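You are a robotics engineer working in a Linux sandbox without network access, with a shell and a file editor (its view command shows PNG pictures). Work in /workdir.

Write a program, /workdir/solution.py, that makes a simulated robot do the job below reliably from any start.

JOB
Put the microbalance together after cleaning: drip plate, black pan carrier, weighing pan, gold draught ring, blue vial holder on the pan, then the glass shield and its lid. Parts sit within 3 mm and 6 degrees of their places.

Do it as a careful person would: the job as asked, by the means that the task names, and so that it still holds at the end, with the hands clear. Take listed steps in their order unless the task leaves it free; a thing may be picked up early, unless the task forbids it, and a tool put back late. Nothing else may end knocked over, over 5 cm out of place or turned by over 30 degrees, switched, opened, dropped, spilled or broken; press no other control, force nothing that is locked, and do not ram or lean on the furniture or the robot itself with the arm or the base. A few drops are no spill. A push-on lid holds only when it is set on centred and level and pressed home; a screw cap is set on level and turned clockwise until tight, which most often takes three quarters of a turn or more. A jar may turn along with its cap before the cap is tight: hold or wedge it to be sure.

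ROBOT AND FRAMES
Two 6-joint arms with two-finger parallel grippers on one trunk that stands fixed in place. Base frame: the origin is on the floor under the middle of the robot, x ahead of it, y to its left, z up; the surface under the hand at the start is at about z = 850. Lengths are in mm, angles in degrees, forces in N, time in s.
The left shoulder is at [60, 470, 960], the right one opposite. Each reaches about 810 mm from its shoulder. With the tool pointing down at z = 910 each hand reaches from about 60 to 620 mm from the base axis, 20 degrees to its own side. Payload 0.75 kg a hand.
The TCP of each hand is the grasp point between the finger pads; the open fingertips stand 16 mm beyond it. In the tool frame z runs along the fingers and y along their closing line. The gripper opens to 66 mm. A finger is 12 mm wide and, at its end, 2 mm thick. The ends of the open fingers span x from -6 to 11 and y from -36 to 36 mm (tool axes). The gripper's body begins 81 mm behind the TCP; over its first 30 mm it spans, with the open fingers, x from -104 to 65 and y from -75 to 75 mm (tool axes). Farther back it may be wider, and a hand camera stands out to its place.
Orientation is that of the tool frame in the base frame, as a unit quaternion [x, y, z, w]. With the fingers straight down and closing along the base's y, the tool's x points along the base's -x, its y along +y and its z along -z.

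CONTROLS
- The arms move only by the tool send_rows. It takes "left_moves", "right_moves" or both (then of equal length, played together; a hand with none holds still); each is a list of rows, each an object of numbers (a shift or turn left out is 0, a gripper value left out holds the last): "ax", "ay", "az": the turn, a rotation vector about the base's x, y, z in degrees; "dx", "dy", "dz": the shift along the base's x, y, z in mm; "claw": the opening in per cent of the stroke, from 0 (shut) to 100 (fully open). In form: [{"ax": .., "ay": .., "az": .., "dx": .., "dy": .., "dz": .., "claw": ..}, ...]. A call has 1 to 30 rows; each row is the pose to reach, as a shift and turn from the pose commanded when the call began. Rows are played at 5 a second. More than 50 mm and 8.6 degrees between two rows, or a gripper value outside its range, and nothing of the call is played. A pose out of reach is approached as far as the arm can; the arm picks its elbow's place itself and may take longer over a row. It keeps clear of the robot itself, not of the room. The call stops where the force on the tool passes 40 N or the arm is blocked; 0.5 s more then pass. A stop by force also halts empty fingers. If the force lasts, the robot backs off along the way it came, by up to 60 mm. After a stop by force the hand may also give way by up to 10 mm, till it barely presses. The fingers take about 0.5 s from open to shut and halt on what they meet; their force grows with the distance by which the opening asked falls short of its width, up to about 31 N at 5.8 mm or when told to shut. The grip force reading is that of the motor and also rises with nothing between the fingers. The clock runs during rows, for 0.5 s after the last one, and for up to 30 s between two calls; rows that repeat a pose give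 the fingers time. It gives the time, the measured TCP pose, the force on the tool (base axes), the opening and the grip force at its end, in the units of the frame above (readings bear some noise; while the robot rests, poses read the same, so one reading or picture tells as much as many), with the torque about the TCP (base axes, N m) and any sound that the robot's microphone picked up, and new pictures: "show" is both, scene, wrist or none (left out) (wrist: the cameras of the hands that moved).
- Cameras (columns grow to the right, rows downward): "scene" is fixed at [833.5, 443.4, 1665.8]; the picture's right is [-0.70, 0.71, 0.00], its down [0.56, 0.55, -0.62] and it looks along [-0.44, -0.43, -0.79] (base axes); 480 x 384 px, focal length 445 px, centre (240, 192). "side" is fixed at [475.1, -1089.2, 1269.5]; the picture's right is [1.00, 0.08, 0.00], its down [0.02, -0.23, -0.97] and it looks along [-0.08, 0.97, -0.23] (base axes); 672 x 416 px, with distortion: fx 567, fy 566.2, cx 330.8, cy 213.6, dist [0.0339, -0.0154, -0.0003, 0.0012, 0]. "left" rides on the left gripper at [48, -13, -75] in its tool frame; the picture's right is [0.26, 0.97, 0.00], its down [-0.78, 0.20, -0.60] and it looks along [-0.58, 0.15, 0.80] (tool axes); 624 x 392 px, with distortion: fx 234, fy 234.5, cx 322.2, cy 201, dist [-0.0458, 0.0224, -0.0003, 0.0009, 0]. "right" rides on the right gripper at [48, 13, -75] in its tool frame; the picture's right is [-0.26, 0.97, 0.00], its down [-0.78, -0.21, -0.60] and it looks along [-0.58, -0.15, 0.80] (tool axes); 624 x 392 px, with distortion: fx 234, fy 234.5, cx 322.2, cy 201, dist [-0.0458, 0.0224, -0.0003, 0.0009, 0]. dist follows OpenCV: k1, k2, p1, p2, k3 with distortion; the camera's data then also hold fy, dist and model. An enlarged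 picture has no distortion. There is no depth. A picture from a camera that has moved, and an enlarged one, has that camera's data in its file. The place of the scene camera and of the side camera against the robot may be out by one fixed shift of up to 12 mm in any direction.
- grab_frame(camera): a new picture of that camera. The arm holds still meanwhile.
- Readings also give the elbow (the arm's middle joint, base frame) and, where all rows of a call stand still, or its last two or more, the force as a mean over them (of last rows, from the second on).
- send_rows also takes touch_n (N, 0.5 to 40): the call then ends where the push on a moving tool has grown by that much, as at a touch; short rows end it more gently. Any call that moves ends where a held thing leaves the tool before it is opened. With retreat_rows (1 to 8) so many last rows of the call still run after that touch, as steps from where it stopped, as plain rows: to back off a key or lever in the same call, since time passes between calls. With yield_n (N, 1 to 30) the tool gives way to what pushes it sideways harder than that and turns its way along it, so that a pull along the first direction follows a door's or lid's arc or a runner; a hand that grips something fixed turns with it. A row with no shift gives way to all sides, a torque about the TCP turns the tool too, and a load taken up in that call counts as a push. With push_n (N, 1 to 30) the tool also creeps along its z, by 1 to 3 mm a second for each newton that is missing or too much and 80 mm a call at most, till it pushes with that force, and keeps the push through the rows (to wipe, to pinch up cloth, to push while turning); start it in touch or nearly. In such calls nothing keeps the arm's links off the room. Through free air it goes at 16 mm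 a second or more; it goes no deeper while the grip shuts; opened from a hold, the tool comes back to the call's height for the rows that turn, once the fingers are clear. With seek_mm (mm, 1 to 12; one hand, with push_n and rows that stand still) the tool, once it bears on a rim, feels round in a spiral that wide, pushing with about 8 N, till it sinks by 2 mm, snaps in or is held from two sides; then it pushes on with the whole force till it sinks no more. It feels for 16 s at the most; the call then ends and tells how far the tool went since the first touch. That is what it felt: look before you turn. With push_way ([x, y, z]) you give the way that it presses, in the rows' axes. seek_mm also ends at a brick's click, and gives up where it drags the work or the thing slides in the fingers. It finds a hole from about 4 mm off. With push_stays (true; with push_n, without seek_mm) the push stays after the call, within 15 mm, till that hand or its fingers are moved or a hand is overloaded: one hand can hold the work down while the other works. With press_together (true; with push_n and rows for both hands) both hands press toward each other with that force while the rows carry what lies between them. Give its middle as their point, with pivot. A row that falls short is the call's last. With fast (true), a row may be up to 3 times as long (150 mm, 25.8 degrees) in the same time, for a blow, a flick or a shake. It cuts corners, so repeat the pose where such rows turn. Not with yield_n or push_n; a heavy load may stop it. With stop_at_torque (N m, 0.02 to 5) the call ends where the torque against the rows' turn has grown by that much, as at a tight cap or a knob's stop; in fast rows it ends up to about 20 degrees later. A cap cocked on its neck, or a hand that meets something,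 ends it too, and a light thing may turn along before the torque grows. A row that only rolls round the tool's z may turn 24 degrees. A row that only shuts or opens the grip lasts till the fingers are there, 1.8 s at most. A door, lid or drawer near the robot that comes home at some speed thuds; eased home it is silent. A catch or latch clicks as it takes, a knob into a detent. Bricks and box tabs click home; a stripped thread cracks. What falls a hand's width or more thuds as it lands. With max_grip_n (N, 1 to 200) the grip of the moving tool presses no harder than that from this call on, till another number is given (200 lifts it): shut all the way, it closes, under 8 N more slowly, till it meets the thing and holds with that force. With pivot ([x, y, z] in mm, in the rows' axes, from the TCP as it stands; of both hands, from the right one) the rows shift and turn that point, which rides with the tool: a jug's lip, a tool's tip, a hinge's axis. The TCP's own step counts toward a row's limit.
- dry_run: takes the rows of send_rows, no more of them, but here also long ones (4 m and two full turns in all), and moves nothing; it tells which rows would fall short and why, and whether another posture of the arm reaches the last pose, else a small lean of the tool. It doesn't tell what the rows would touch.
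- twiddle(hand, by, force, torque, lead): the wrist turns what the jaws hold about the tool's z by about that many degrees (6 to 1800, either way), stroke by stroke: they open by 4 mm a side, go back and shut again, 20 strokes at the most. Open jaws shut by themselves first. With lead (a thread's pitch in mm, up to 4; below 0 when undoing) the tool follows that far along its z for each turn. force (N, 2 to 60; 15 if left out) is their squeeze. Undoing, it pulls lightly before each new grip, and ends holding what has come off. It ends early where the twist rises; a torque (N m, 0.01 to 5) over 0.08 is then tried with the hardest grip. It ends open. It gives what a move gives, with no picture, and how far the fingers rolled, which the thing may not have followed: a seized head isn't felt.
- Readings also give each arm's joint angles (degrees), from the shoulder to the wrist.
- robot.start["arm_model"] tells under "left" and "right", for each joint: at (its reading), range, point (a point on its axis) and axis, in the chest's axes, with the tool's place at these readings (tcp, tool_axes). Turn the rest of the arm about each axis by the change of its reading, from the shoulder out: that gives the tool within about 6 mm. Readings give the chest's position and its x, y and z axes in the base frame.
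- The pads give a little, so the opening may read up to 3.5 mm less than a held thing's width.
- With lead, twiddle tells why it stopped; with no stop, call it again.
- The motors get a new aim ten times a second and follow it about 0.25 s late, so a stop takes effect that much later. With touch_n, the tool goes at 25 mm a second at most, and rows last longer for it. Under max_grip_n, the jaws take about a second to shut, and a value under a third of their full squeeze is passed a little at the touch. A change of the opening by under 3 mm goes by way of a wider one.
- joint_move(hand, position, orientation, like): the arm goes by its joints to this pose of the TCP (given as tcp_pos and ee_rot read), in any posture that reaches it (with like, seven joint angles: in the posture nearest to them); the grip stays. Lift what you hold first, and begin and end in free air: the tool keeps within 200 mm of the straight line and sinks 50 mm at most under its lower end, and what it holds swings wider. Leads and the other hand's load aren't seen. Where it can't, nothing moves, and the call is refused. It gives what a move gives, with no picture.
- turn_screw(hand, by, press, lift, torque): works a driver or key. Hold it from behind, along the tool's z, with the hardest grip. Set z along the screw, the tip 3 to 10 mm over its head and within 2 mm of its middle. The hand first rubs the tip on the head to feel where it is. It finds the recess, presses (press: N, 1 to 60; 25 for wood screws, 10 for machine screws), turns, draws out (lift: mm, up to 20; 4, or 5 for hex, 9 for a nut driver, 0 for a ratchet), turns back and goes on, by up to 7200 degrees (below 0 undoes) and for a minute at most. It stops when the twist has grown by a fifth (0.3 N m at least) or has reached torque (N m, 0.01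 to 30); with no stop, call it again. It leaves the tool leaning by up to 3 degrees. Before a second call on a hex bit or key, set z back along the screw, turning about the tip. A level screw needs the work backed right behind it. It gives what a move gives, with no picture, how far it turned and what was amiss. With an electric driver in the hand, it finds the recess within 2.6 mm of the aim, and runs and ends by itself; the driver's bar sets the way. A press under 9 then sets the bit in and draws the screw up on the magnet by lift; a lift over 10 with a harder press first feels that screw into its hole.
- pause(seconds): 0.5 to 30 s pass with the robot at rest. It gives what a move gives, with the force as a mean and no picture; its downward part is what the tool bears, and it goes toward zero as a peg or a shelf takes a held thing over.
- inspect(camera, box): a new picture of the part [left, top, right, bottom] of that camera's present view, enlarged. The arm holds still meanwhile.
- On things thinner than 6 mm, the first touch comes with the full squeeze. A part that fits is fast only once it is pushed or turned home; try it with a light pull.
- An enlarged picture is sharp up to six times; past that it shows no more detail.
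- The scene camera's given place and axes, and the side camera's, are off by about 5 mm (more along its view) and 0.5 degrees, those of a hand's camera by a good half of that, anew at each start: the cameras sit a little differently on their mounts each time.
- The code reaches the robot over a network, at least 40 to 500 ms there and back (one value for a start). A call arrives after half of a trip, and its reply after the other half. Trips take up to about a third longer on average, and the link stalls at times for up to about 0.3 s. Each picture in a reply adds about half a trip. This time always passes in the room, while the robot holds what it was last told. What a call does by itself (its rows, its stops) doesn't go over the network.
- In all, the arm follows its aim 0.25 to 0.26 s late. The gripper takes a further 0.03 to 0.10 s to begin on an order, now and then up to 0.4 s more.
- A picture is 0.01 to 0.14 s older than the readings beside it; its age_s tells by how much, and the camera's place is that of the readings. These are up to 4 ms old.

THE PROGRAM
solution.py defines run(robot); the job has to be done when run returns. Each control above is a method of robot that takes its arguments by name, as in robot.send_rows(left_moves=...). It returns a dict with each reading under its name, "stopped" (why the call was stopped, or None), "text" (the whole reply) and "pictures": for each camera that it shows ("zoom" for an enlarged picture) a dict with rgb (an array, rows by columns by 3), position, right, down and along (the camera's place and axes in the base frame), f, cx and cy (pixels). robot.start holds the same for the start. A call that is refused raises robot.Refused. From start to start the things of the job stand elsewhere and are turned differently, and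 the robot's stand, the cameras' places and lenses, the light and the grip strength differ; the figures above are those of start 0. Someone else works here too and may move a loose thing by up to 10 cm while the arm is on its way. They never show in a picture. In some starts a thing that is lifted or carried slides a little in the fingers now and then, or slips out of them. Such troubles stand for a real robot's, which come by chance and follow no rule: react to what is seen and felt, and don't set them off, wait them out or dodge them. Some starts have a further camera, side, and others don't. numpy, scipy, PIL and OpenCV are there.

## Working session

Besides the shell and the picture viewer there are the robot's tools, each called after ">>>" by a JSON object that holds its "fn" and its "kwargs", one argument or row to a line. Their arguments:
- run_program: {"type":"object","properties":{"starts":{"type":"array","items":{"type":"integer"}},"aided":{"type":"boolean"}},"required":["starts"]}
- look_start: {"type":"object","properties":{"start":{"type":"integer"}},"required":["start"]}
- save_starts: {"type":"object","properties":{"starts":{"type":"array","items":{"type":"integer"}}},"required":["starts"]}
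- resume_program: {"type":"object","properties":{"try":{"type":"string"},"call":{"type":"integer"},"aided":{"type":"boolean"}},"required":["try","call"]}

Start 0 reads:
time_s: 0.0
left_tcp_pos: [304.7, 180.9, 1082.6]
left_ee_rot: [0.0, 1.0, 0.004, -0.004]
left_wrist_force: [0.8, 0.6, 0.9]
left_torque: [0.01, 0.02, 0.0]
left_gripper_width: 66.0
left_grip_force: 0.1
left_joint angles: [49.7, 4.4, 0.0, 80.3, 0.1, 96.0, 49.6]
left_elbow: [113.1, 407.0, 1254.9]
right_tcp_pos: [285.2, -53.4, 1081.8]
right_ee_rot: [-0.001, 1.0, -0.005, -0.003]
right_wrist_force: [0.5, -0.2, 1.0]
right_torque: [-0.02, 0.02, -0.04]
right_gripper_width: 66.0
right_grip_force: 0.1
right_joint angles: [61.6, 26.3, 0.0, 48.4, 0.0, 105.9, 61.5]
right_elbow: [148.9, -306.0, 1203.1]
chest position: [0.1, 0.0, 960.1]
chest axes: [[1.0, 0.0, 0.0], [0.0, 1.0, 0.0], [0.0, 0.0, 1.0]]
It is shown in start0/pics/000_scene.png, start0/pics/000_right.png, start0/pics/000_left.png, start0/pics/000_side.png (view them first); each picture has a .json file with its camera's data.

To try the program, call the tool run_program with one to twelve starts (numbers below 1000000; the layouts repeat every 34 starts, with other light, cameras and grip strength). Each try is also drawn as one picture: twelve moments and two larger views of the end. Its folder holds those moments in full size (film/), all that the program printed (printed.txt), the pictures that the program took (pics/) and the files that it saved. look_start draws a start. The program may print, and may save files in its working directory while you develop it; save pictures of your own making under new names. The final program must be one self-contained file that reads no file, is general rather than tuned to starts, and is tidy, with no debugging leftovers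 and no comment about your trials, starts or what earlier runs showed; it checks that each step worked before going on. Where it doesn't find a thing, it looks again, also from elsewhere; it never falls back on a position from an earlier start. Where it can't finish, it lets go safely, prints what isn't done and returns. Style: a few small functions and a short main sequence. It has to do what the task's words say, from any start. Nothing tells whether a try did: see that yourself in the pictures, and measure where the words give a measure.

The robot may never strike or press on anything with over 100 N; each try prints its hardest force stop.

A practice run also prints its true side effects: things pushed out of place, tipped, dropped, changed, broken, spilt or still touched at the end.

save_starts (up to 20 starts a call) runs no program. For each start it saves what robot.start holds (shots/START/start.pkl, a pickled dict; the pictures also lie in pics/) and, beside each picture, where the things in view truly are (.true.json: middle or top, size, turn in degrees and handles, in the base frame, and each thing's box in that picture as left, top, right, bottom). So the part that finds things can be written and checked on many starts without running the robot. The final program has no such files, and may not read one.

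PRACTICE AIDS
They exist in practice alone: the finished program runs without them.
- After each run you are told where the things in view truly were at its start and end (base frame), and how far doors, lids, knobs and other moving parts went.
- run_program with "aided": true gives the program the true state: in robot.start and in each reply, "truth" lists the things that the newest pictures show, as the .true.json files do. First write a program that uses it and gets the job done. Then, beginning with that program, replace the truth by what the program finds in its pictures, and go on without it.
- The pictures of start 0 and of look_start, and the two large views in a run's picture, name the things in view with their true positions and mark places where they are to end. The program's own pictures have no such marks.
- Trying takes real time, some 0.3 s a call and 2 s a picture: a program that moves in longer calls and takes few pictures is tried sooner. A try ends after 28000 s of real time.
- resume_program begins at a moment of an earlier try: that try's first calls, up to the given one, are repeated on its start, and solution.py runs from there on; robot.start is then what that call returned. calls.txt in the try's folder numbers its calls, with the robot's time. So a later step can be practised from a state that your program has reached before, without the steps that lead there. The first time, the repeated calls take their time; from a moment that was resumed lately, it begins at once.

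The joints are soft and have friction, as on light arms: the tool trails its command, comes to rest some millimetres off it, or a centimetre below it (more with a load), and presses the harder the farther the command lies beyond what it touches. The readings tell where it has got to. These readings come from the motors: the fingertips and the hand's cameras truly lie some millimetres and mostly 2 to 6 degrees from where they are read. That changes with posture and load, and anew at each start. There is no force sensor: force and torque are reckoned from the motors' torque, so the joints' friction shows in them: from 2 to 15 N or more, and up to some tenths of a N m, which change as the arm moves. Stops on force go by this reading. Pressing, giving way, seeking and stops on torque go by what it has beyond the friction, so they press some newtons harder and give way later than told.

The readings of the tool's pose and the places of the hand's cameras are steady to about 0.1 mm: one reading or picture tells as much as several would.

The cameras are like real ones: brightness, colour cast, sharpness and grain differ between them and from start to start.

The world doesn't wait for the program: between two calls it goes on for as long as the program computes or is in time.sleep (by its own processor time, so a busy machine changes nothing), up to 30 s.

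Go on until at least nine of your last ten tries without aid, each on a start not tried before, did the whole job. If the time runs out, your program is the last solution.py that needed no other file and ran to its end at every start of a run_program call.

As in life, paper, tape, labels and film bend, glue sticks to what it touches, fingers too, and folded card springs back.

```bash
cd /workdir; ls -laR . | head -60; for f in start0/pics/*.json; do echo $f; cat $f; echo; done; nproc; free -g; python3 -c "import sys, numpy, scipy, cv2, PIL; print(sys.version, numpy.__version__, scipy.__version__, cv2.__version__, PIL.__version__)"; pip list 2>/dev/null
```

```text
.:
total 16
drwxr-xr-x  4 agent agent 4096 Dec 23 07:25 .
drwxr-xr-x 22 root  root  4096 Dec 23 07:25 ..
drwxr-xr-x  2 agent agent 4096 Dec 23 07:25 pics
drwxr-xr-x  3 agent agent 4096 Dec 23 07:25 start0

./pics:
total 8
drwxr-xr-x 2 agent agent 4096 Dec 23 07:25 .
drwxr-xr-x 4 agent agent 4096 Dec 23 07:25 ..

./start0:
total 12
drwxr-xr-x 3 agent agent 4096 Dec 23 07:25 .
drwxr-xr-x 4 agent agent 4096 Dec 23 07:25 ..
drwxr-xr-x 2 agent agent 4096 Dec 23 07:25 pics

./start0/pics:
total 1404
drwxr-xr-x 2 agent agent   4096 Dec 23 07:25 .
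drwxr-xr-x 3 agent agent   4096 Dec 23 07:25 ..
-rw-r--r-- 1 agent agent    275 Jan  1  1970 000_left.json
-rw-r--r-- 1 agent agent 362339 Jan  1  1970 000_left.png
-rw-r--r-- 1 agent agent    276 Jan  1  1970 000_right.json
-rw-r--r-- 1 agent agent 287650 Jan  1  1970 000_right.png
-rw-r--r-- 1 agent agent    194 Jan  1  1970 000_scene.json
-rw-r--r-- 1 agent agent 300209 Jan  1  1970 000_scene.png
-rw-r--r-- 1 agent agent    276 Jan  1  1970 000_side.json
-rw-r--r-- 1 agent agent 452397 Jan  1  1970 000_side.png
start0/pics/000_left.json
{"position": [257.2, 167.2, 1156.9], "right": [-0.2543, 0.9671, 0.0117], "down": [0.7815, 0.1985, 0.5916], "along": [0.5697, 0.1596, -0.8062], "f": 234.0, "cx": 322.2, "cy": 201.0, "fy": 234.5, "dist": [-0.0458, 0.0224, -0.0003, 0.0009, 0], "model": "radial", "age_s": 0.018}
start0/pics/000_right.json
{"position": [237.5, -40.2, 1156.9], "right": [0.255, 0.9669, -0.0101], "down": [0.7794, -0.1994, 0.5939], "along": [0.5723, -0.1594, -0.8044], "f": 234.0, "cx": 322.2, "cy": 201.0, "fy": 234.5, "dist": [-0.0458, 0.0224, -0.0003, 0.0009, 0], "model": "radial", "age_s": 0.026}
start0/pics/000_scene.json
{"position": [833.5, 443.4, 1665.8], "right": [-0.701, 0.7132, 0.0], "down": [0.5609, 0.5513, -0.6176], "along": [-0.4405, -0.4329, -0.7865], "f": 445.3, "cx": 240.0, "cy": 192.0, "age_s": 0.12}
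start0/pics/000_side.json
{"position": [475.1, -1089.2, 1269.5], "right": [0.9967, 0.0816, 0.0], "down": [0.0186, -0.2269, -0.9737], "along": [-0.0795, 0.9705, -0.2277], "f": 567.0, "cx": 330.8, "cy": 213.6, "fy": 566.2, "dist": [0.0339, -0.0154, -0.0003, 0.0012, 0], "model": "radial", "age_s": 0.064}
2
               total        used        free      shared  buff/cache   available
Mem:               3           0           3           0           0           3
Swap:              0           0           0
3.13.15 (main, Aug  5 2026, 12:25:43) [GCC 15.3.0] 2.3.5 1.16.1 4.12.0 12.3.0
```

View /workdir/start0/pics/000_scene.png

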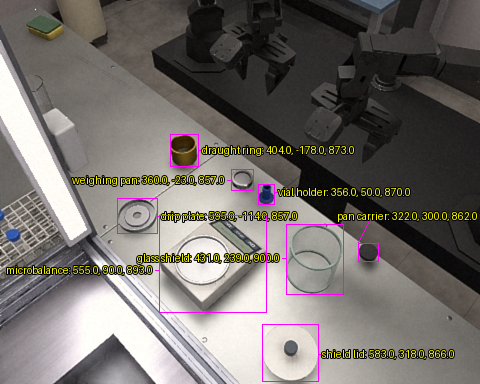

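View /workdir/start0/pics/000_right.png

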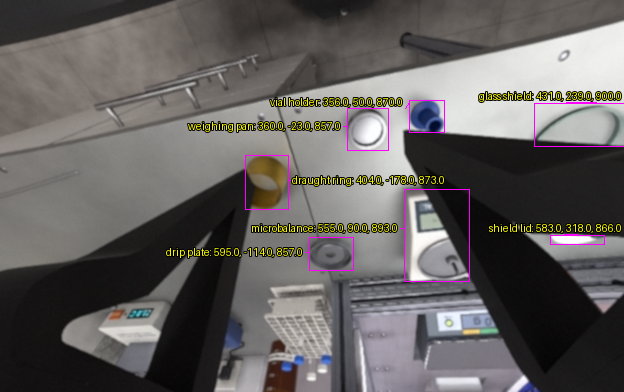

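View /workdir/start0/pics/000_left.png

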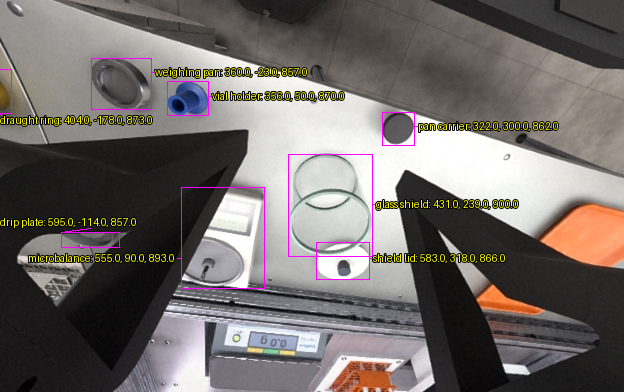

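View /workdir/start0/pics/000_side.png

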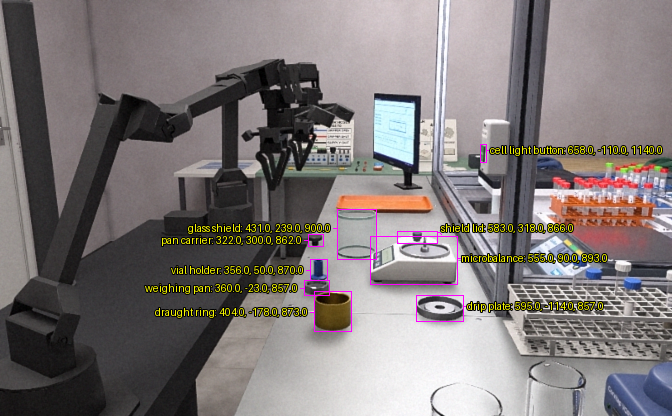

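>>> {"fn": "save_starts", "kwargs": {
  "starts": [0,1,2,3,4,5,6,7,8,9,10,11,12,13,14,15,16,17,18,19]
}}

```text
shots/0: start.pkl, pics/000_scene.true.json, pics/000_right.true.json, pics/000_left.true.json, pics/000_side.true.json
shots/1: start.pkl, pics/000_scene.true.json, pics/000_right.true.json, pics/000_left.true.json, pics/000_side.true.json
shots/2: start.pkl, pics/000_scene.true.json, pics/000_right.true.json, pics/000_left.true.json, pics/000_side.true.json
shots/3: start.pkl, pics/000_scene.true.json, pics/000_right.true.json, pics/000_left.true.json, pics/000_side.true.json
shots/4: start.pkl, pics/000_scene.true.json, pics/000_right.true.json, pics/000_left.true.json, pics/000_side.true.json
shots/5: start.pkl, pics/000_scene.true.json, pics/000_right.true.json, pics/000_left.true.json, pics/000_side.true.json
shots/6: start.pkl, pics/000_scene.true.json, pics/000_right.true.json, pics/000_left.true.json, pics/000_side.true.json
shots/7: start.pkl, pics/000_scene.true.json, pics/000_right.true.json, pics/000_left.true.json, pics/000_side.true.json
shots/8: start.pkl, pics/000_scene.true.json, pics/000_right.true.json, pics/000_left.true.json, pics/000_side.true.json
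shots/9: start.pkl, pics/000_scene.true.json, pics/000_right.true.json, pics/000_left.true.json, pics/000_side.true.json
shots/10: start.pkl, pics/000_scene.true.json, pics/000_right.true.json, pics/000_left.true.json, pics/000_side.true.json
shots/11: start.pkl, pics/000_scene.true.json, pics/000_right.true.json, pics/000_left.true.json, pics/000_side.true.json
shots/12: start.pkl, pics/000_scene.true.json, pics/000_right.true.json, pics/000_left.true.json, pics/000_side.true.json
shots/13: start.pkl, pics/000_scene.true.json, pics/000_right.true.json, pics/000_left.true.json, pics/000_side.true.json
shots/14: start.pkl, pics/000_scene.true.json, pics/000_right.true.json, pics/000_left.true.json, pics/000_side.true.json
shots/15: start.pkl, pics/000_scene.true.json, pics/000_right.true.json, pics/000_left.true.json, pics/000_side.true.json
shots/16: start.pkl, pics/000_scene.true.json, pics/000_right.true.json, pics/000_left.true.json, pics/000_side.true.json
shots/17: start.pkl, pics/000_scene.true.json, pics/000_right.true.json, pics/000_left.true.json, pics/000_side.true.json
shots/18: start.pkl, pics/000_scene.true.json, pics/000_right.true.json, pics/000_left.true.json, pics/000_side.true.json
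shots/19: start.pkl, pics/000_scene.true.json, pics/000_right.true.json, pics/000_left.true.json, pics/000_side.true.json
```

```bash
cd /workdir; ls -la shots/0 shots/0/pics; cat shots/0/pics/000_scene.true.json; echo; python3 -c "
import pickle
s=pickle.load(open('shots/0/start.pkl','rb'))
for k,v in s.items():
    if k=='pictures':
        for c,p in v.items():
            print(c,{a:(b if a!='rgb' else b.shape) for a,b in p.items()})
    else: print(k,':',v)
"
```

```text
shots/0:
total 2812
drwxr-xr-x  3 agent agent    4096 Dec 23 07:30 .
drwxr-xr-x 22 agent agent    4096 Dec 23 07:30 ..
drwxr-xr-x  2 agent agent    4096 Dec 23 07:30 pics
-rw-r--r--  1 agent agent 2864625 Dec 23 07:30 start.pkl

shots/0/pics:
total 1412
drwxr-xr-x 2 agent agent   4096 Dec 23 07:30 .
drwxr-xr-x 3 agent agent   4096 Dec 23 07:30 ..
-rw-r--r-- 1 agent agent    275 Jan  1  1970 000_left.json
-rw-r--r-- 1 agent agent 360576 Jan  1  1970 000_left.png
-rw-r--r-- 1 agent agent   1573 Jan  1  1970 000_left.true.json
-rw-r--r-- 1 agent agent    276 Jan  1  1970 000_right.json
-rw-r--r-- 1 agent agent 282478 Jan  1  1970 000_right.png
-rw-r--r-- 1 agent agent   1550 Jan  1  1970 000_right.true.json
-rw-r--r-- 1 agent agent    194 Jan  1  1970 000_scene.json
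-rw-r--r-- 1 agent agent 291991 Jan  1  1970 000_scene.png
-rw-r--r-- 1 agent agent   1579 Jan  1  1970 000_scene.true.json
-rw-r--r-- 1 agent agent    276 Jan  1  1970 000_side.json
-rw-r--r-- 1 agent agent 459739 Jan  1  1970 000_side.png
-rw-r--r-- 1 agent agent   1608 Jan  1  1970 000_side.true.json
{"time_s": 0.0, "things": [{"name": "drip plate", "centre": [595.0, -114.0, 857.0], "size": [84.0, 84.0, 14.0], "yaw": -144.0, "tilt": 0, "foot_top_z": [850.0, 864.0], "box": [117, 198, 157, 233]}, {"name": "pan carrier", "centre": [322.0, 300.0, 862.0], "size": [38.0, 38.0, 24.0], "yaw": 116.0, "tilt": 0, "foot_top_z": [850.0, 874.0], "box": [358, 243, 378, 261]}, {"name": "weighing pan", "centre": [360.0, -23.0, 857.0], "size": [50.0, 50.0, 15.0], "yaw": 88.0, "tilt": 0, "foot_top_z": [850.0, 865.0], "box": [231, 169, 253, 190]}, {"name": "draught ring", "centre": [404.0, -178.0, 873.0], "size": [63.0, 63.0, 46.0], "yaw": 69.0, "tilt": 0, "foot_top_z": [850.0, 896.0], "box": [170, 134, 198, 166]}, {"name": "vial holder", "centre": [356.0, 50.0, 870.0], "size": [36.0, 36.0, 40.0], "yaw": 85.0, "tilt": 0, "foot_top_z": [850.0, 890.0], "box": [258, 184, 274, 204]}, {"name": "glass shield", "centre": [431.0, 239.0, 900.0], "size": [96.0, 96.0, 100.0], "yaw": 111.0, "tilt": 0, "foot_top_z": [850.0, 950.0], "box": [286, 224, 343, 294]}, {"name": "shield lid", "centre": [583.0, 318.0, 866.0], "size": [100.0, 100.0, 33.0], "yaw": -129.0, "tilt": 0, "foot_top_z": [850.0, 883.0], "box": [262, 324, 318, 381]}, {"name": "microbalance", "centre": [555.0, 90.0, 893.0], "size": [128.0, 176.0, 86.0], "yaw": -90.0, "tilt": 0, "foot_top_z": [850.0, 936.0], "box": [159, 215, 266, 312]}, {"name": "cell light button", "centre": [658.0, -110.0, 1140.0], "handles": [[656.0, -110.0, 1140.0]],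 "moves": "slides", "axis": [1.0, 0.0, 0.0], "now": -0.0, "shut_open": [0.0, 2.0]}]}
stopped : None
text : time_s: 0.0
left_tcp_pos: [304.7, 180.9, 1082.6]
left_ee_rot: [0.0, 1.0, 0.004, -0.004]
left_wrist_force: [0.8, 0.6, 0.9]
left_torque: [0.01, 0.02, 0.0]
left_gripper_width: 66.0
left_grip_force: 0.1
left_joint angles: [49.7, 4.4, 0.0, 80.3, 0.1, 96.0, 49.6]
left_elbow: [113.1, 407.0, 1254.9]
right_tcp_pos: [285.2, -53.4, 1081.8]
right_ee_rot: [-0.001, 1.0, -0.005, -0.003]
right_wrist_force: [0.5, -0.2, 1.0]
right_torque: [-0.02, 0.02, -0.04]
right_gripper_width: 66.0
right_grip_force: 0.1
right_joint angles: [61.6, 26.3, 0.0, 48.4, 0.0, 105.9, 61.5]
right_elbow: [148.9, -306.0, 1203.1]
chest position: [0.1, 0.0, 960.1]
chest axes: [[1.0, 0.0, 0.0], [0.0, 1.0, 0.0], [0.0, 0.0, 1.0]]
time_s : 0.0
left_tcp_pos : [304.7, 180.9, 1082.6]
left_ee_rot : [0.0, 1.0, 0.004, -0.004]
left_wrist_force : [0.8, 0.6, 0.9]
left_torque : [0.01, 0.02, 0.0]
left_gripper_width : 66.0
left_grip_force : 0.1
left_joint angles : [49.7, 4.4, 0.0, 80.3, 0.1, 96.0, 49.6]
left_elbow : [113.1, 407.0, 1254.9]
right_tcp_pos : [285.2, -53.4, 1081.8]
right_ee_rot : [-0.001, 1.0, -0.005, -0.003]
right_wrist_force : [0.5, -0.2, 1.0]
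right_torque : [-0.02, 0.02, -0.04]
right_gripper_width : 66.0
right_grip_force : 0.1
right_joint angles : [61.6, 26.3, 0.0, 48.4, 0.0, 105.9, 61.5]
right_elbow : [148.9, -306.0, 1203.1]
chest position : [0.1, 0.0, 960.1]
chest axes : [[1.0, 0.0, 0.0], [0.0, 1.0, 0.0], [0.0, 0.0, 1.0]]
scene {'position': array([ 833.5,  443.4, 1665.8]), 'right': array([-0.701 ,  0.7132,  0.    ]), 'down': array([ 0.5609,  0.5513, -0.6176]), 'along': array([-0.4405, -0.4329, -0.7865]), 'f': 445.3, 'cx': 240.0, 'cy': 192.0, 'age_s': 0.12, 'rgb': (384, 480, 3)}
right {'position': array([ 237.5,  -40.2, 1156.9]), 'right': array([ 0.255 ,  0.9669, -0.0101]), 'down': array([ 0.7794, -0.1994,  0.5939]), 'along': array([ 0.5723, -0.1594, -0.8044]), 'f': 234.0, 'cx': 322.2, 'cy': 201.0, 'fy': 234.5, 'dist': array([-0.0458,  0.0224, -0.0003,  0.0009,  0.    ]), 'model': 'radial', 'age_s': 0.026, 'rgb': (392, 624, 3)}
left {'position': array([ 257.2,  167.2, 1156.9]), 'right': array([-0.2543,  0.9671,  0.0117]), 'down': array([0.7815, 0.1985, 0.5916]), 'along': array([ 0.5697,  0.1596, -0.8062]), 'f': 234.0, 'cx': 322.2, 'cy': 201.0, 'fy': 234.5, 'dist': array([-0.0458,  0.0224, -0.0003,  0.0009,  0.    ]), 'model': 'radial', 'age_s': 0.018, 'rgb': (392, 624, 3)}
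side {'position': array([  475.1, -1089.2,  1269.5]), 'right': array([0.9967, 0.0816, 0.    ]), 'down': array([ 0.0186, -0.2269, -0.9737]), 'along': array([-0.0795,  0.9705, -0.2277]), 'f': 567.0, 'cx': 330.8, 'cy': 213.6, 'fy': 566.2, 'dist': array([ 0.0339, -0.0154, -0.0003,  0.0012,  0.    ]), 'model': 'radial', 'age_s': 0.064, 'rgb': (416, 672, 3)}
arm_model : {'left': {'at': [49.72, 4.41, 0.0, 80.32, 0.07, 95.99, 49.63], 'range': [[-175.0, 175.0], [-104.0, 70.0], [0.0, 0.0], [2.0, 178.0], [-175.0, 175.0], [-105.0, 126.0], [-175.0, 175.0]], 'point': [[60.0, 470.0, -48.0], [60.0, 470.0, 0.0], [60.0, 470.0, 0.0], [113.3, 407.1, 294.5], [242.0, 255.2, 312.9], [306.4, 179.2, 322.1], [305.5, 180.1, 217.4]], 'axis': [[0.0, 0.0, -1.0], [0.7629, 0.6465, 0.0], [0.0, 0.0, 0.0], [0.7629, 0.6465, 0.0], [-0.6438, 0.7597, -0.092], [0.763, 0.6464, -0.0012], [0.009, -0.0088, 0.9999]], 'slides': [False, False, False, False, False, False, False], 'tcp': [304.7, 181.0, 122.4], 'tool_axes': [[-1.0, 0.0008, 0.0082], [0.0009, 1.0, 0.0087], [-0.0082, 0.0088, -0.9999]]}, 'right': {'at': [61.62, 26.31, 0.0, 48.41, 0.01, 105.93, 61.48], 'range': [[-175.0, 175.0], [-104.0, 70.0], [0.0, 0.0], [2.0, 178.0], [-175.0, 175.0], [-105.0, 126.0], [-175.0, 175.0]], 'point': [[60.0, -470.0, -48.1], [60.0, -470.0, 0.0], [60.0, -470.0, 0.0], [148.6, -306.0, 242.5], [240.3, -136.3, 295.2], [286.1, -51.4, 321.6], [285.5, -52.4, 216.8]], 'axis': [[0.0, 0.0, 1.0], [-0.8799, 0.4752, 0.0], [0.0, 0.0, 0.0], [-0.8799, 0.4752, 0.0], [0.4584, 0.8487, 0.2635], [-0.8799, 0.4752, 0.0001], [-0.0055, -0.01, -0.9999]], 'slides': [False, False, False, False, False, False, False], 'tcp': [285.1, -53.4, 121.9], 'tool_axes': [[-1.0, -0.0018, 0.0047], [-0.0019, 0.9999, -0.0099], [-0.0047, -0.01, -0.9999]]}}
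```

>>> {"fn": "save_starts", "kwargs": {
  "starts": [20,21,22,23,24,25,26,27,28,29,30,31,32,33,34,35,36,37,38,39]
}}

```text
shots/20: start.pkl, pics/000_scene.true.json, pics/000_right.true.json, pics/000_left.true.json, pics/000_side.true.json
shots/21: start.pkl, pics/000_scene.true.json, pics/000_right.true.json, pics/000_left.true.json, pics/000_side.true.json
shots/22: start.pkl, pics/000_scene.true.json, pics/000_right.true.json, pics/000_left.true.json, pics/000_side.true.json
shots/23: start.pkl, pics/000_scene.true.json, pics/000_right.true.json, pics/000_left.true.json, pics/000_side.true.json
shots/24: start.pkl, pics/000_scene.true.json, pics/000_right.true.json, pics/000_left.true.json, pics/000_side.true.json
shots/25: start.pkl, pics/000_scene.true.json, pics/000_right.true.json, pics/000_left.true.json, pics/000_side.true.json
shots/26: start.pkl, pics/000_scene.true.json, pics/000_right.true.json, pics/000_left.true.json, pics/000_side.true.json
shots/27: start.pkl, pics/000_scene.true.json, pics/000_right.true.json, pics/000_left.true.json, pics/000_side.true.json
shots/28: start.pkl, pics/000_scene.true.json, pics/000_right.true.json, pics/000_left.true.json, pics/000_side.true.json
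shots/29: start.pkl, pics/000_scene.true.json, pics/000_right.true.json, pics/000_left.true.json, pics/000_side.true.json
shots/30: start.pkl, pics/000_scene.true.json, pics/000_right.true.json, pics/000_left.true.json, pics/000_side.true.json
shots/31: start.pkl, pics/000_scene.true.json, pics/000_right.true.json, pics/000_left.true.json, pics/000_side.true.json
shots/32: start.pkl, pics/000_scene.true.json, pics/000_right.true.json, pics/000_left.true.json, pics/000_side.true.json
shots/33: start.pkl, pics/000_scene.true.json, pics/000_right.true.json, pics/000_left.true.json, pics/000_side.true.json
shots/34: start.pkl, pics/000_scene.true.json, pics/000_right.true.json, pics/000_left.true.json, pics/000_side.true.json
shots/35: start.pkl, pics/000_scene.true.json, pics/000_right.true.json, pics/000_left.true.json, pics/000_side.true.json
shots/36: start.pkl, pics/000_scene.true.json, pics/000_right.true.json, pics/000_left.true.json, pics/000_side.true.json
shots/37: start.pkl, pics/000_scene.true.json, pics/000_right.true.json, pics/000_left.true.json, pics/000_side.true.json
shots/38: start.pkl, pics/000_scene.true.json, pics/000_right.true.json, pics/000_left.true.json, pics/000_side.true.json
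shots/39: start.pkl, pics/000_scene.true.json, pics/000_right.true.json, pics/000_left.true.json, pics/000_side.true.json
```

```bash
cd /workdir; mkdir -p tools view; cat > tools/table.py <<'E'
import json,glob,pickle
for s in range(40):
    T={}
    for f in glob.glob(f'shots/{s}/pics/*.true.json'):
        for t in json.load(open(f))['things']:
            T[t['name']]=t
    st=pickle.load(open(f'shots/{s}/start.pkl','rb'))
    print(s,[round(x) for x in st['pictures']['scene']['position']], [round(x) for x in st['pictures']['side']['position']] if 'side' in st['pictures'] else None, st['left_tcp_pos'], st['right_tcp_pos'], st['arm_model']['left']['point'][1])
    print('   ',' | '.join(f"{n.split()[-1][:5]} {T[n]['centre'][0]:.0f},{T[n]['centre'][1]:.0f}"+(f" yaw{T[n]['yaw']:.0f} z{T[n]['foot_top_z']}" if n=='microbalance' else '') for n in ['microbalance','drip plate','pan carrier','weighing pan','draught ring','vial holder','glass shield','shield lid'] if n in T), [n for n in T if n not in ['microbalance','drip plate','pan carrier','weighing pan','draught ring','vial holder','glass shield','shield lid','cell light button']])
    if s in range(40): print('   ',[ (T[n]['size'][0],T[n]['size'][2]) for n in ['microbalance','drip plate','pan carrier','weighing pan','draught ring','vial holder','glass shield','shield lid'] if n in T])
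E
python3 tools/table.py
```

```text
0 [834, 443, 1666] [475, -1089, 1270] [304.7, 180.9, 1082.6] [285.2, -53.4, 1081.8] [60.0, 470.0, 0.0]
    micro 555,90 yaw-90 z[850.0, 936.0] | plate 595,-114 | carri 322,300 | pan 360,-23 | ring 404,-178 | holde 356,50 | shiel 431,239 | lid 583,318 []
    [(128.0, 86.0), (84.0, 14.0), (38.0, 24.0), (50.0, 15.0), (63.0, 46.0), (36.0, 40.0), (96.0, 100.0), (100.0, 33.0)]
1 [814, 308, 1631] [642, 1149, 1373] [346.0, 235.0, 1082.7] [273.7, -95.1, 1082.3] [60.0, 470.0, 0.0]
    micro 455,140 yaw-90 z[850.0, 936.0] | plate 435,-129 | carri 255,350 | pan 376,-14 | ring 481,17 | holde 296,41 | shiel 287,248 | lid 509,317 ['top drawer']
    [(128.0, 86.0), (84.0, 14.0), (38.0, 24.0), (50.0, 15.0), (63.0, 46.0), (36.0, 40.0), (96.0, 100.0), (100.0, 33.0)]
2 [918, 276, 1594] [863, 768, 1239] [325.1, 345.2, 1083.6] [290.1, -15.4, 1080.8] [60.0, 470.0, 0.0]
    micro 455,190 yaw-90 z[850.0, 936.0] | plate 502,-27 | carri 270,324 | pan 261,129 | ring 394,-36 | holde 347,53 | shiel 281,440 | lid 459,400 ['tube cap']
    [(128.0, 86.0), (84.0, 14.0), (38.0, 24.0), (50.0, 15.0), (63.0, 46.0), (36.0, 40.0), (96.0, 100.0), (100.0, 33.0)]
3 [-244, 202, 1803] [766, 763, 1357] [318.3, 391.1, 1155.8] [300.3, -469.8, 1158.7] [60.0, 470.0, 0.0]
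    micro 455,190 yaw-90 z[850.0, 936.0] | plate 489,-23 | carri 278,63 | pan 265,176 | ring 354,5 | holde 343,81 | shiel 323,385 | lid 479,421 []
    [(128.0, 86.0), (84.0, 14.0), (38.0, 24.0), (50.0, 15.0), (63.0, 46.0), (36.0, 40.0), (96.0, 100.0), (100.0, 33.0)]
4 [986, 222, 1541] [316, -712, 1287] [263.6, 122.0, 1082.8] [277.9, -82.1, 1081.7] [60.0, 470.0, 0.0]
    micro 505,40 yaw-90 z[850.0, 936.0] | plate 554,-104 | carri 367,40 | pan 287,195 | ring 367,-78 | holde 329,-157 | shiel 395,200 | lid 540,304 []
    [(128.0, 86.0), (84.0, 14.0), (38.0, 24.0), (50.0, 15.0), (63.0, 46.0), (36.0, 40.0), (96.0, 100.0), (100.0, 33.0)]
5 [784, 713, 1474] [573, -582, 1256] [276.6, 222.0, 1141.5] [283.5, -61.2, 1081.8] [60.0, 470.0, 0.0]
    micro 455,140 yaw-90 z[850.0, 936.0] | plate 496,-26 | carri 292,163 | pan 266,82 | ring 375,4 | holde 300,-30 | shiel 280,296 | lid 484,402 []
    [(128.0, 86.0), (84.0, 14.0), (38.0, 24.0), (50.0, 15.0), (63.0, 46.0), (36.0, 40.0), (96.0, 100.0), (100.0, 33.0)]
6 [806, 530, 1585] [1410, 242, 1518] [314.7, 163.9, 1082.9] [270.6, -104.2, 1082.5] [60.0, 470.0, 0.0]
    micro 505,90 yaw-90 z[850.0, 936.0] | plate 545,-98 | carri 356,115 | pan 328,27 | ring 436,-33 | holde 405,-125 | shiel 363,294 | lid 504,303 []
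    [(128.0, 86.0), (84.0, 14.0), (38.0, 24.0), (50.0, 15.0), (63.0, 46.0), (36.0, 40.0), (96.0, 100.0), (100.0, 33.0)]
7 [1231, 519, 1632] [427, -738, 1222] [314.7, 162.8, 1082.6] [260.3, -127.9, 1123.3] [60.0, 470.0, 0.0]
    micro 505,40 yaw-90 z[850.0, 936.0] | plate 551,-111 | carri 370,138 | pan 380,-187 | ring 398,-97 | holde 339,-7 | shiel 409,249 | lid 554,226 []
    [(128.0, 86.0), (84.0, 14.0), (38.0, 24.0), (50.0, 15.0), (63.0, 46.0), (36.0, 40.0), (96.0, 100.0), (100.0, 33.0)]
8 [745, 741, 1449] [117, 909, 1362] [329.8, 257.2, 1083.0] [288.3, -31.7, 1080.6] [60.0, 470.0, 0.0]
    micro 455,190 yaw-90 z[850.0, 936.0] | plate 492,-63 | carri 324,213 | pan 275,44 | ring 397,61 | holde 547,74 | shiel 330,407 | lid 475,349 ['top drawer', 'tube cap']
    [(128.0, 86.0), (84.0, 14.0), (38.0, 24.0), (50.0, 15.0), (63.0, 46.0), (36.0, 40.0), (96.0, 100.0), (100.0, 33.0)]
9 [680, 329, 1668] [572, -760, 1279] [282.3, 67.7, 1080.9] [332.1, -254.2, 1083.5] [60.0, 470.0, 0.0]
    micro 455,-10 yaw-90 z[850.0, 936.0] | plate 501,-177 | carri 274,28 | pan 463,-283 | ring 263,-235 | holde 328,-124 | shiel 303,129 | lid 454,181 ['tube cap', 'top drawer', 'empty tube', 'test-tube rack']
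    [(128.0, 86.0), (84.0, 14.0), (38.0, 24.0), (50.0, 15.0), (63.0, 46.0), (36.0, 40.0), (96.0, 100.0), (100.0, 33.0)]
10 [908, 500, 1478] [476, -1110, 1462] [270.2, 107.1, 1082.1] [345.3, -236.8, 1083.0] [60.0, 470.0, 0.0]
    micro 505,-10 yaw-90 z[850.0, 936.0] | plate 557,-224 | carri 500,-115 | pan 335,-15 | ring 422,-201 | holde 393,-119 | shiel 371,244 | lid 542,138 ['tube cap', 'top drawer']
    [(128.0, 86.0), (84.0, 14.0), (38.0, 24.0), (50.0, 15.0), (63.0, 46.0), (36.0, 40.0), (96.0, 100.0), (100.0, 33.0)]
11 [902, 241, 1501] [749, -970, 1357] [274.5, 94.1, 1082.7] [264.9, -117.7, 1121.1] [60.0, 470.0, 0.0]
    micro 505,40 yaw-90 z[850.0, 936.0] | plate 508,-99 | carri 307,21 | pan 309,-151 | ring 419,-208 | holde 408,-77 | shiel 325,212 | lid 524,208 []
    [(128.0, 86.0), (84.0, 14.0), (38.0, 24.0), (50.0, 15.0), (63.0, 46.0), (36.0, 40.0), (96.0, 100.0), (100.0, 33.0)]
12 [877, 291, 1666] [445, 994, 1360] [330.9, 256.8, 1083.4] [285.8, -50.6, 1104.8] [60.0, 470.0, 0.0]
    micro 455,190 yaw-90 z[850.0, 936.0] | plate 526,-6 | carri 297,174 | pan 417,48 | ring 366,-87 | holde 242,86 | shiel 333,482 | lid 479,379 ['top drawer', 'tube cap']
    [(128.0, 86.0), (84.0, 14.0), (38.0, 24.0), (50.0, 15.0), (63.0, 46.0), (36.0, 40.0), (96.0, 100.0), (100.0, 33.0)]
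13 [773, 524, 1560] [162, -750, 1313] [268.4, 110.9, 1082.3] [274.1, -94.3, 1082.4] [60.0, 470.0, 0.0]
    micro 455,40 yaw-90 z[850.0, 936.0] | plate 515,-154 | carri 399,-177 | pan 258,-150 | ring 408,-87 | holde 263,199 | shiel 273,2 | lid 437,235 []
    [(128.0, 86.0), (84.0, 14.0), (38.0, 24.0), (50.0, 15.0), (63.0, 46.0), (36.0, 40.0), (96.0, 100.0), (100.0, 33.0)]
14 [644, -277, 1712] [199, 978, 1186] [289.9, 203.5, 1139.6] [282.9, -64.3, 1081.3] [60.0, 470.0, 0.0]
    micro 455,190 yaw-90 z[850.0, 936.0] | plate 523,-87 | carri 221,199 | pan 304,112 | ring 444,28 | holde 281,-11 | shiel 313,389 | lid 488,351 ['top drawer']
    [(128.0, 86.0), (84.0, 14.0), (38.0, 24.0), (50.0, 15.0), (63.0, 46.0), (36.0, 40.0), (96.0, 100.0), (100.0, 33.0)]
15 [494, -321, 1791] [222, -999, 1352] [347.6, 694.7, 1069.4] [264.8, -117.1, 1108.7] [60.0, 470.0, 0.0]
    micro 555,-10 yaw-90 z[850.0, 936.0] | plate 489,-163 | carri 356,235 | pan 386,-142 | ring 366,65 | holde 394,-66 | shiel 467,174 | lid 612,177 []
    [(128.0, 86.0), (84.0, 14.0), (38.0, 24.0), (50.0, 15.0), (63.0, 46.0), (36.0, 40.0), (96.0, 100.0), (100.0, 33.0)]
16 [515, 969, 1883] [1102, 365, 1330] [284.9, 211.6, 1124.1] [287.2, -42.1, 1080.5] [60.0, 470.0, 0.0]
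    micro 555,140 yaw-90 z[850.0, 936.0] | plate 560,-28 | carri 418,236 | pan 398,112 | ring 444,-19 | holde 316,-61 | shiel 394,368 | lid 538,313 []
    [(128.0, 86.0), (84.0, 14.0), (38.0, 24.0), (50.0, 15.0), (63.0, 46.0), (36.0, 40.0), (96.0, 100.0), (100.0, 33.0)]
17 [1001, 253, 1538] [616, -662, 1241] [266.6, 115.3, 1082.1] [279.1, -79.0, 1081.7] [60.0, 470.0, 0.0]
    micro 555,90 yaw-90 z[850.0, 936.0] | plate 556,-103 | carri 353,-102 | pan 445,-128 | ring 431,-36 | holde 345,62 | shiel 403,306 | lid 531,282 []
    [(128.0, 86.0), (84.0, 14.0), (38.0, 24.0), (50.0, 15.0), (63.0, 46.0), (36.0, 40.0), (96.0, 100.0), (100.0, 33.0)]
18 [656, 669, 1544] [628, -713, 1291] [270.6, 105.8, 1081.5] [275.8, -87.6, 1082.1] [60.0, 470.0, 0.0]
    micro 455,40 yaw-90 z[850.0, 936.0] | plate 524,-171 | carri 262,-13 | pan 290,74 | ring 371,-174 | holde 284,-144 | shiel 384,271 | lid 518,198 []
    [(128.0, 86.0), (84.0, 14.0), (38.0, 24.0), (50.0, 15.0), (63.0, 46.0), (36.0, 40.0), (96.0, 100.0), (100.0, 33.0)]
19 [737, 650, 1649] [1340, 780, 1395] [324.5, 402.1, 1147.3] [300.6, -470.2, 1157.7] [60.0, 470.0, 0.0]
    micro 505,190 yaw-90 z[850.0, 936.0] | plate 542,-30 | carri 487,314 | pan 287,214 | ring 331,33 | holde 369,158 | shiel 360,356 | lid 514,446 []
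    [(128.0, 86.0), (84.0, 14.0), (38.0, 24.0), (50.0, 15.0), (63.0, 46.0), (36.0, 40.0), (96.0, 100.0), (100.0, 33.0)]
20 [533, 679, 1612] [647, -952, 1333] [303.7, 182.0, 1082.2] [282.6, -65.2, 1081.6] [60.0, 470.0, 0.0]
    micro 505,140 yaw-90 z[850.0, 936.0] | plate 551,-28 | carri 307,39 | pan 416,-3 | ring 358,135 | holde 359,-85 | shiel 417,287 | lid 559,329 []
    [(128.0, 86.0), (84.0, 14.0), (38.0, 24.0), (50.0, 15.0), (63.0, 46.0), (36.0, 40.0), (96.0, 100.0), (100.0, 33.0)]
21 [295, -864, 1692] [1115, 468, 1442] [428.5, 373.9, 1082.7] [380.1, -646.1, 1066.9] [60.0, 470.0, 0.0]
    micro 555,90 yaw-90 z[850.0, 936.0] | plate 475,-163 | carri 380,-37 | pan 495,224 | ring 592,-51 | holde 407,154 | shiel 379,263 | lid 609,335 []
    [(128.0, 86.0), (84.0, 14.0), (38.0, 24.0), (50.0, 15.0), (63.0, 46.0), (36.0, 40.0), (96.0, 100.0), (100.0, 33.0)]
22 [809, 353, 1670] [640, -1016, 1504] [269.7, 106.9, 1118.0] [262.5, -123.0, 1083.0] [60.0, 470.0, 0.0]
    micro 505,-10 yaw-90 z[850.0, 936.0] | plate 561,-159 | carri 303,-58 | pan 345,136 | ring 277,-200 | holde 370,-139 | shiel 405,258 | lid 552,149 []
    [(128.0, 86.0), (84.0, 14.0), (38.0, 24.0), (50.0, 15.0), (63.0, 46.0), (36.0, 40.0), (96.0, 100.0), (100.0, 33.0)]
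23 [46, -756, 1720] [741, -981, 1362] [270.4, 229.4, 1161.3] [390.1, -625.2, 1066.5] [60.0, 470.0, 0.0]
    micro 555,140 yaw-90 z[850.0, 936.0] | plate 605,5 | carri 348,345 | pan 336,156 | ring 525,-148 | holde 415,153 | shiel 462,303 | lid 601,353 []
    [(128.0, 86.0), (84.0, 14.0), (38.0, 24.0), (50.0, 15.0), (63.0, 46.0), (36.0, 40.0), (96.0, 100.0), (100.0, 33.0)]
24 [833, 189, 1695] [766, 1216, 1282] [367.7, 305.1, 1083.4] [288.4, -33.1, 1081.0] [60.0, 470.0, 0.0]
    micro 455,140 yaw-90 z[850.0, 936.0] | plate 524,-27 | carri 262,61 | pan 378,282 | ring 339,-86 | holde 324,110 | shiel 255,337 | lid 501,369 []
    [(128.0, 86.0), (84.0, 14.0), (38.0, 24.0), (50.0, 15.0), (63.0, 46.0), (36.0, 40.0), (96.0, 100.0), (100.0, 33.0)]
25 [648, -450, 1640] [664, -1036, 1374] [309.7, 172.6, 1083.7] [285.7, -53.4, 1081.6] [60.0, 470.0, 0.0]
    micro 505,40 yaw-90 z[850.0, 936.0] | plate 530,-147 | carri 363,50 | pan 376,154 | ring 353,-124 | holde 318,-29 | shiel 371,271 | lid 517,302 []
    [(128.0, 86.0), (84.0, 14.0), (38.0, 24.0), (50.0, 15.0), (63.0, 46.0), (36.0, 40.0), (96.0, 100.0), (100.0, 33.0)]
26 [331, -923, 1692] [1088, 354, 1270] [270.4, 104.2, 1110.8] [332.4, -713.2, 1072.4] [60.0, 470.0, 0.0]
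    micro 505,40 yaw-90 z[850.0, 936.0] | plate 315,-164 | carri 352,115 | pan 313,24 | ring 421,-122 | holde 526,-97 | shiel 346,262 | lid 513,241 []
    [(128.0, 86.0), (84.0, 14.0), (38.0, 24.0), (50.0, 15.0), (63.0, 46.0), (36.0, 40.0), (96.0, 100.0), (100.0, 33.0)]
27 [969, 557, 1845] [471, -645, 1238] [335.1, 250.0, 1083.2] [280.6, -72.8, 1081.7] [60.0, 470.0, 0.0]
    micro 455,140 yaw-90 z[850.0, 936.0] | plate 503,-5 | carri 423,-139 | pan 291,-89 | ring 279,24 | holde 399,28 | shiel 309,301 | lid 475,296 []
    [(128.0, 86.0), (84.0, 14.0), (38.0, 24.0), (50.0, 15.0), (63.0, 46.0), (36.0, 40.0), (96.0, 100.0), (100.0, 33.0)]
28 [955, 262, 1575] [211, 992, 1278] [362.0, 409.7, 1145.8] [288.8, -31.4, 1081.0] [60.0, 470.0, 0.0]
    micro 505,190 yaw-90 z[850.0, 936.0] | plate 477,23 | carri 355,37 | pan 330,204 | ring 316,400 | holde 336,134 | shiel 435,493 | lid 540,335 []
    [(128.0, 86.0), (84.0, 14.0), (38.0, 24.0), (50.0, 15.0), (63.0, 46.0), (36.0, 40.0), (96.0, 100.0), (100.0, 33.0)]
29 [837, 354, 1606] [248, 833, 1257] [311.6, 170.0, 1122.8] [279.5, -78.9, 1104.3] [60.0, 470.0, 0.0]
    micro 505,90 yaw-90 z[850.0, 936.0] | plate 557,-113 | carri 378,-51 | pan 352,148 | ring 440,-183 | holde 308,-93 | shiel 378,263 | lid 523,256 []
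    [(128.0, 86.0), (84.0, 14.0), (38.0, 24.0), (50.0, 15.0), (63.0, 46.0), (36.0, 40.0), (96.0, 100.0), (100.0, 33.0)]
30 [783, 520, 1537] [581, -757, 1222] [272.0, 100.6, 1081.4] [268.7, -110.0, 1110.0] [60.0, 470.0, 0.0]
    micro 505,-10 yaw-90 z[850.0, 936.0] | plate 492,-208 | carri 345,-216 | pan 363,103 | ring 337,-22 | holde 307,-111 | shiel 385,250 | lid 554,152 []
    [(128.0, 86.0), (84.0, 14.0), (38.0, 24.0), (50.0, 15.0), (63.0, 46.0), (36.0, 40.0), (96.0, 100.0), (100.0, 33.0)]
31 [298, 1107, 1662] [1023, 109, 1371] [265.8, 117.1, 1082.3] [282.7, -64.9, 1081.4] [60.0, 470.0, 0.0]
    micro 455,90 yaw-90 z[850.0, 936.0] | plate 418,-99 | carri 255,139 | pan 252,47 | ring 286,-45 | holde 309,-137 | shiel 297,352 | lid 472,273 []
    [(128.0, 86.0), (84.0, 14.0), (38.0, 24.0), (50.0, 15.0), (63.0, 46.0), (36.0, 40.0), (96.0, 100.0), (100.0, 33.0)]
32 [611, 603, 1649] [711, -638, 1320] [302.1, 185.7, 1083.4] [289.2, -25.8, 1081.0] [60.0, 470.0, 0.0]
    micro 505,90 yaw-90 z[850.0, 936.0] | plate 524,-40 | carri 607,-147 | pan 324,78 | ring 374,-28 | holde 335,169 | shiel 361,275 | lid 492,248 []
    [(128.0, 86.0), (84.0, 14.0), (38.0, 24.0), (50.0, 15.0), (63.0, 46.0), (36.0, 40.0), (96.0, 100.0), (100.0, 33.0)]
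33 [701, 675, 1467] [516, -1032, 1510] [276.0, 89.7, 1081.5] [262.2, -124.2, 1082.6] [60.0, 470.0, 0.0]
    micro 455,40 yaw-90 z[850.0, 936.0] | plate 490,-189 | carri 310,-73 | pan 286,-4 | ring 401,-83 | holde 367,-173 | shiel 351,286 | lid 508,197 []
    [(128.0, 86.0), (84.0, 14.0), (38.0, 24.0), (50.0, 15.0), (63.0, 46.0), (36.0, 40.0), (96.0, 100.0), (100.0, 33.0)]
34 [913, 418, 1616] [371, -737, 1256] [306.3, 178.5, 1082.8] [279.9, -76.4, 1082.3] [60.0, 470.0, 0.0]
    micro 555,90 yaw-90 z[850.0, 936.0] | plate 595,-114 | carri 322,300 | pan 360,-23 | ring 404,-178 | holde 356,50 | shiel 431,239 | lid 583,318 []
    [(128.0, 86.0), (84.0, 14.0), (38.0, 24.0), (50.0, 15.0), (63.0, 46.0), (36.0, 40.0), (96.0, 100.0), (100.0, 33.0)]
35 [842, 458, 1524] [294, 876, 1227] [288.0, 206.0, 1146.1] [282.2, -66.5, 1082.1] [60.0, 470.0, 0.0]
    micro 455,140 yaw-90 z[850.0, 936.0] | plate 435,-129 | carri 255,350 | pan 376,-14 | ring 481,17 | holde 296,41 | shiel 287,248 | lid 509,317 ['tube cap']
    [(128.0, 86.0), (84.0, 14.0), (38.0, 24.0), (50.0, 15.0), (63.0, 46.0), (36.0, 40.0), (96.0, 100.0), (100.0, 33.0)]
36 [496, -380, 1629] [1014, 506, 1322] [371.6, 352.5, 1132.4] [287.6, -38.7, 1081.3] [60.0, 470.0, 0.0]
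    micro 455,190 yaw-90 z[850.0, 936.0] | plate 502,-27 | carri 270,324 | pan 261,129 | ring 394,-36 | holde 347,53 | shiel 281,440 | lid 459,400 ['top drawer', 'tube cap']
    [(128.0, 86.0), (84.0, 14.0), (38.0, 24.0), (50.0, 15.0), (63.0, 46.0), (36.0, 40.0), (96.0, 100.0), (100.0, 33.0)]
37 [962, 341, 1516] [334, 977, 1286] [301.4, 290.2, 1159.8] [289.1, -24.5, 1081.5] [60.0, 470.0, 0.0]
    micro 455,190 yaw-90 z[850.0, 936.0] | plate 489,-23 | carri 278,63 | pan 265,176 | ring 354,4 | holde 343,81 | shiel 323,385 | lid 479,420 ['tube cap', 'top drawer']
    [(128.0, 86.0), (84.0, 14.0), (38.0, 24.0), (50.0, 15.0), (63.0, 46.0), (36.0, 40.0), (96.0, 100.0), (100.0, 33.0)]
38 [848, 460, 1584] [434, -728, 1195] [310.8, 170.4, 1108.7] [280.3, -74.6, 1114.3] [60.0, 470.0, 0.0]
    micro 505,40 yaw-90 z[850.0, 936.0] | plate 554,-104 | carri 367,40 | pan 287,195 | ring 367,-78 | holde 329,-157 | shiel 395,200 | lid 540,304 []
    [(128.0, 86.0), (84.0, 14.0), (38.0, 24.0), (50.0, 15.0), (63.0, 46.0), (36.0, 40.0), (96.0, 100.0), (100.0, 33.0)]
39 [1017, 36, 1445] [807, 831, 1197] [411.7, 404.6, 1082.7] [285.2, -52.8, 1081.2] [60.0, 470.0, 0.0]
    micro 455,140 yaw-90 z[850.0, 936.0] | plate 496,-26 | carri 292,163 | pan 266,82 | ring 375,4 | holde 300,-30 | shiel 280,296 | lid 484,402 []
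    [(128.0, 86.0), (84.0, 14.0), (38.0, 24.0), (50.0, 15.0), (63.0, 46.0), (36.0, 40.0), (96.0, 100.0), (100.0, 33.0)]
```

```bash
cd /workdir; cat > tools/mont.py <<'E'
import sys,cv2,numpy as np
def mont(ims,cols,scale=1):
    h=max(i.shape[0] for i in ims);w=max(i.shape[1] for i in ims)
    rows=(len(ims)+cols-1)//cols
    M=np.zeros((rows*h,cols*w,3),np.uint8)
    for k,i in enumerate(ims):
        M[k//cols*h:k//cols*h+i.shape[0],k%cols*w:k%cols*w+i.shape[1]]=i
    if scale!=1: M=cv2.resize(M,None,fx=scale,fy=scale,interpolation=cv2.INTER_AREA if scale<1 else cv2.INTER_CUBIC)
    return M
if __name__=='__main__':
    out,cols,scale=sys.argv[1],int(sys.argv[2]),float(sys.argv[3])
    ims=[]
    for f in sys.argv[4:]:
        i=cv2.imread(f); cv2.putText(i,f[-34:],(3,12),0,0.4,(0,255,255),1); ims.append(i)
    cv2.imwrite(out,mont(ims,cols,scale))
E
python3 tools/mont.py view/a.png 4 1 $(for s in 1 2 3 4 5 6 7 8 9 10 11 12; do echo shots/$s/pics/000_scene.png; done)
python3 tools/mont.py view/b.png 4 1 $(for s in 13 14 15 16 19 21 23 25 26 27 31 36; do echo shots/$s/pics/000_scene.png; done)
```

```text
(no output)
```

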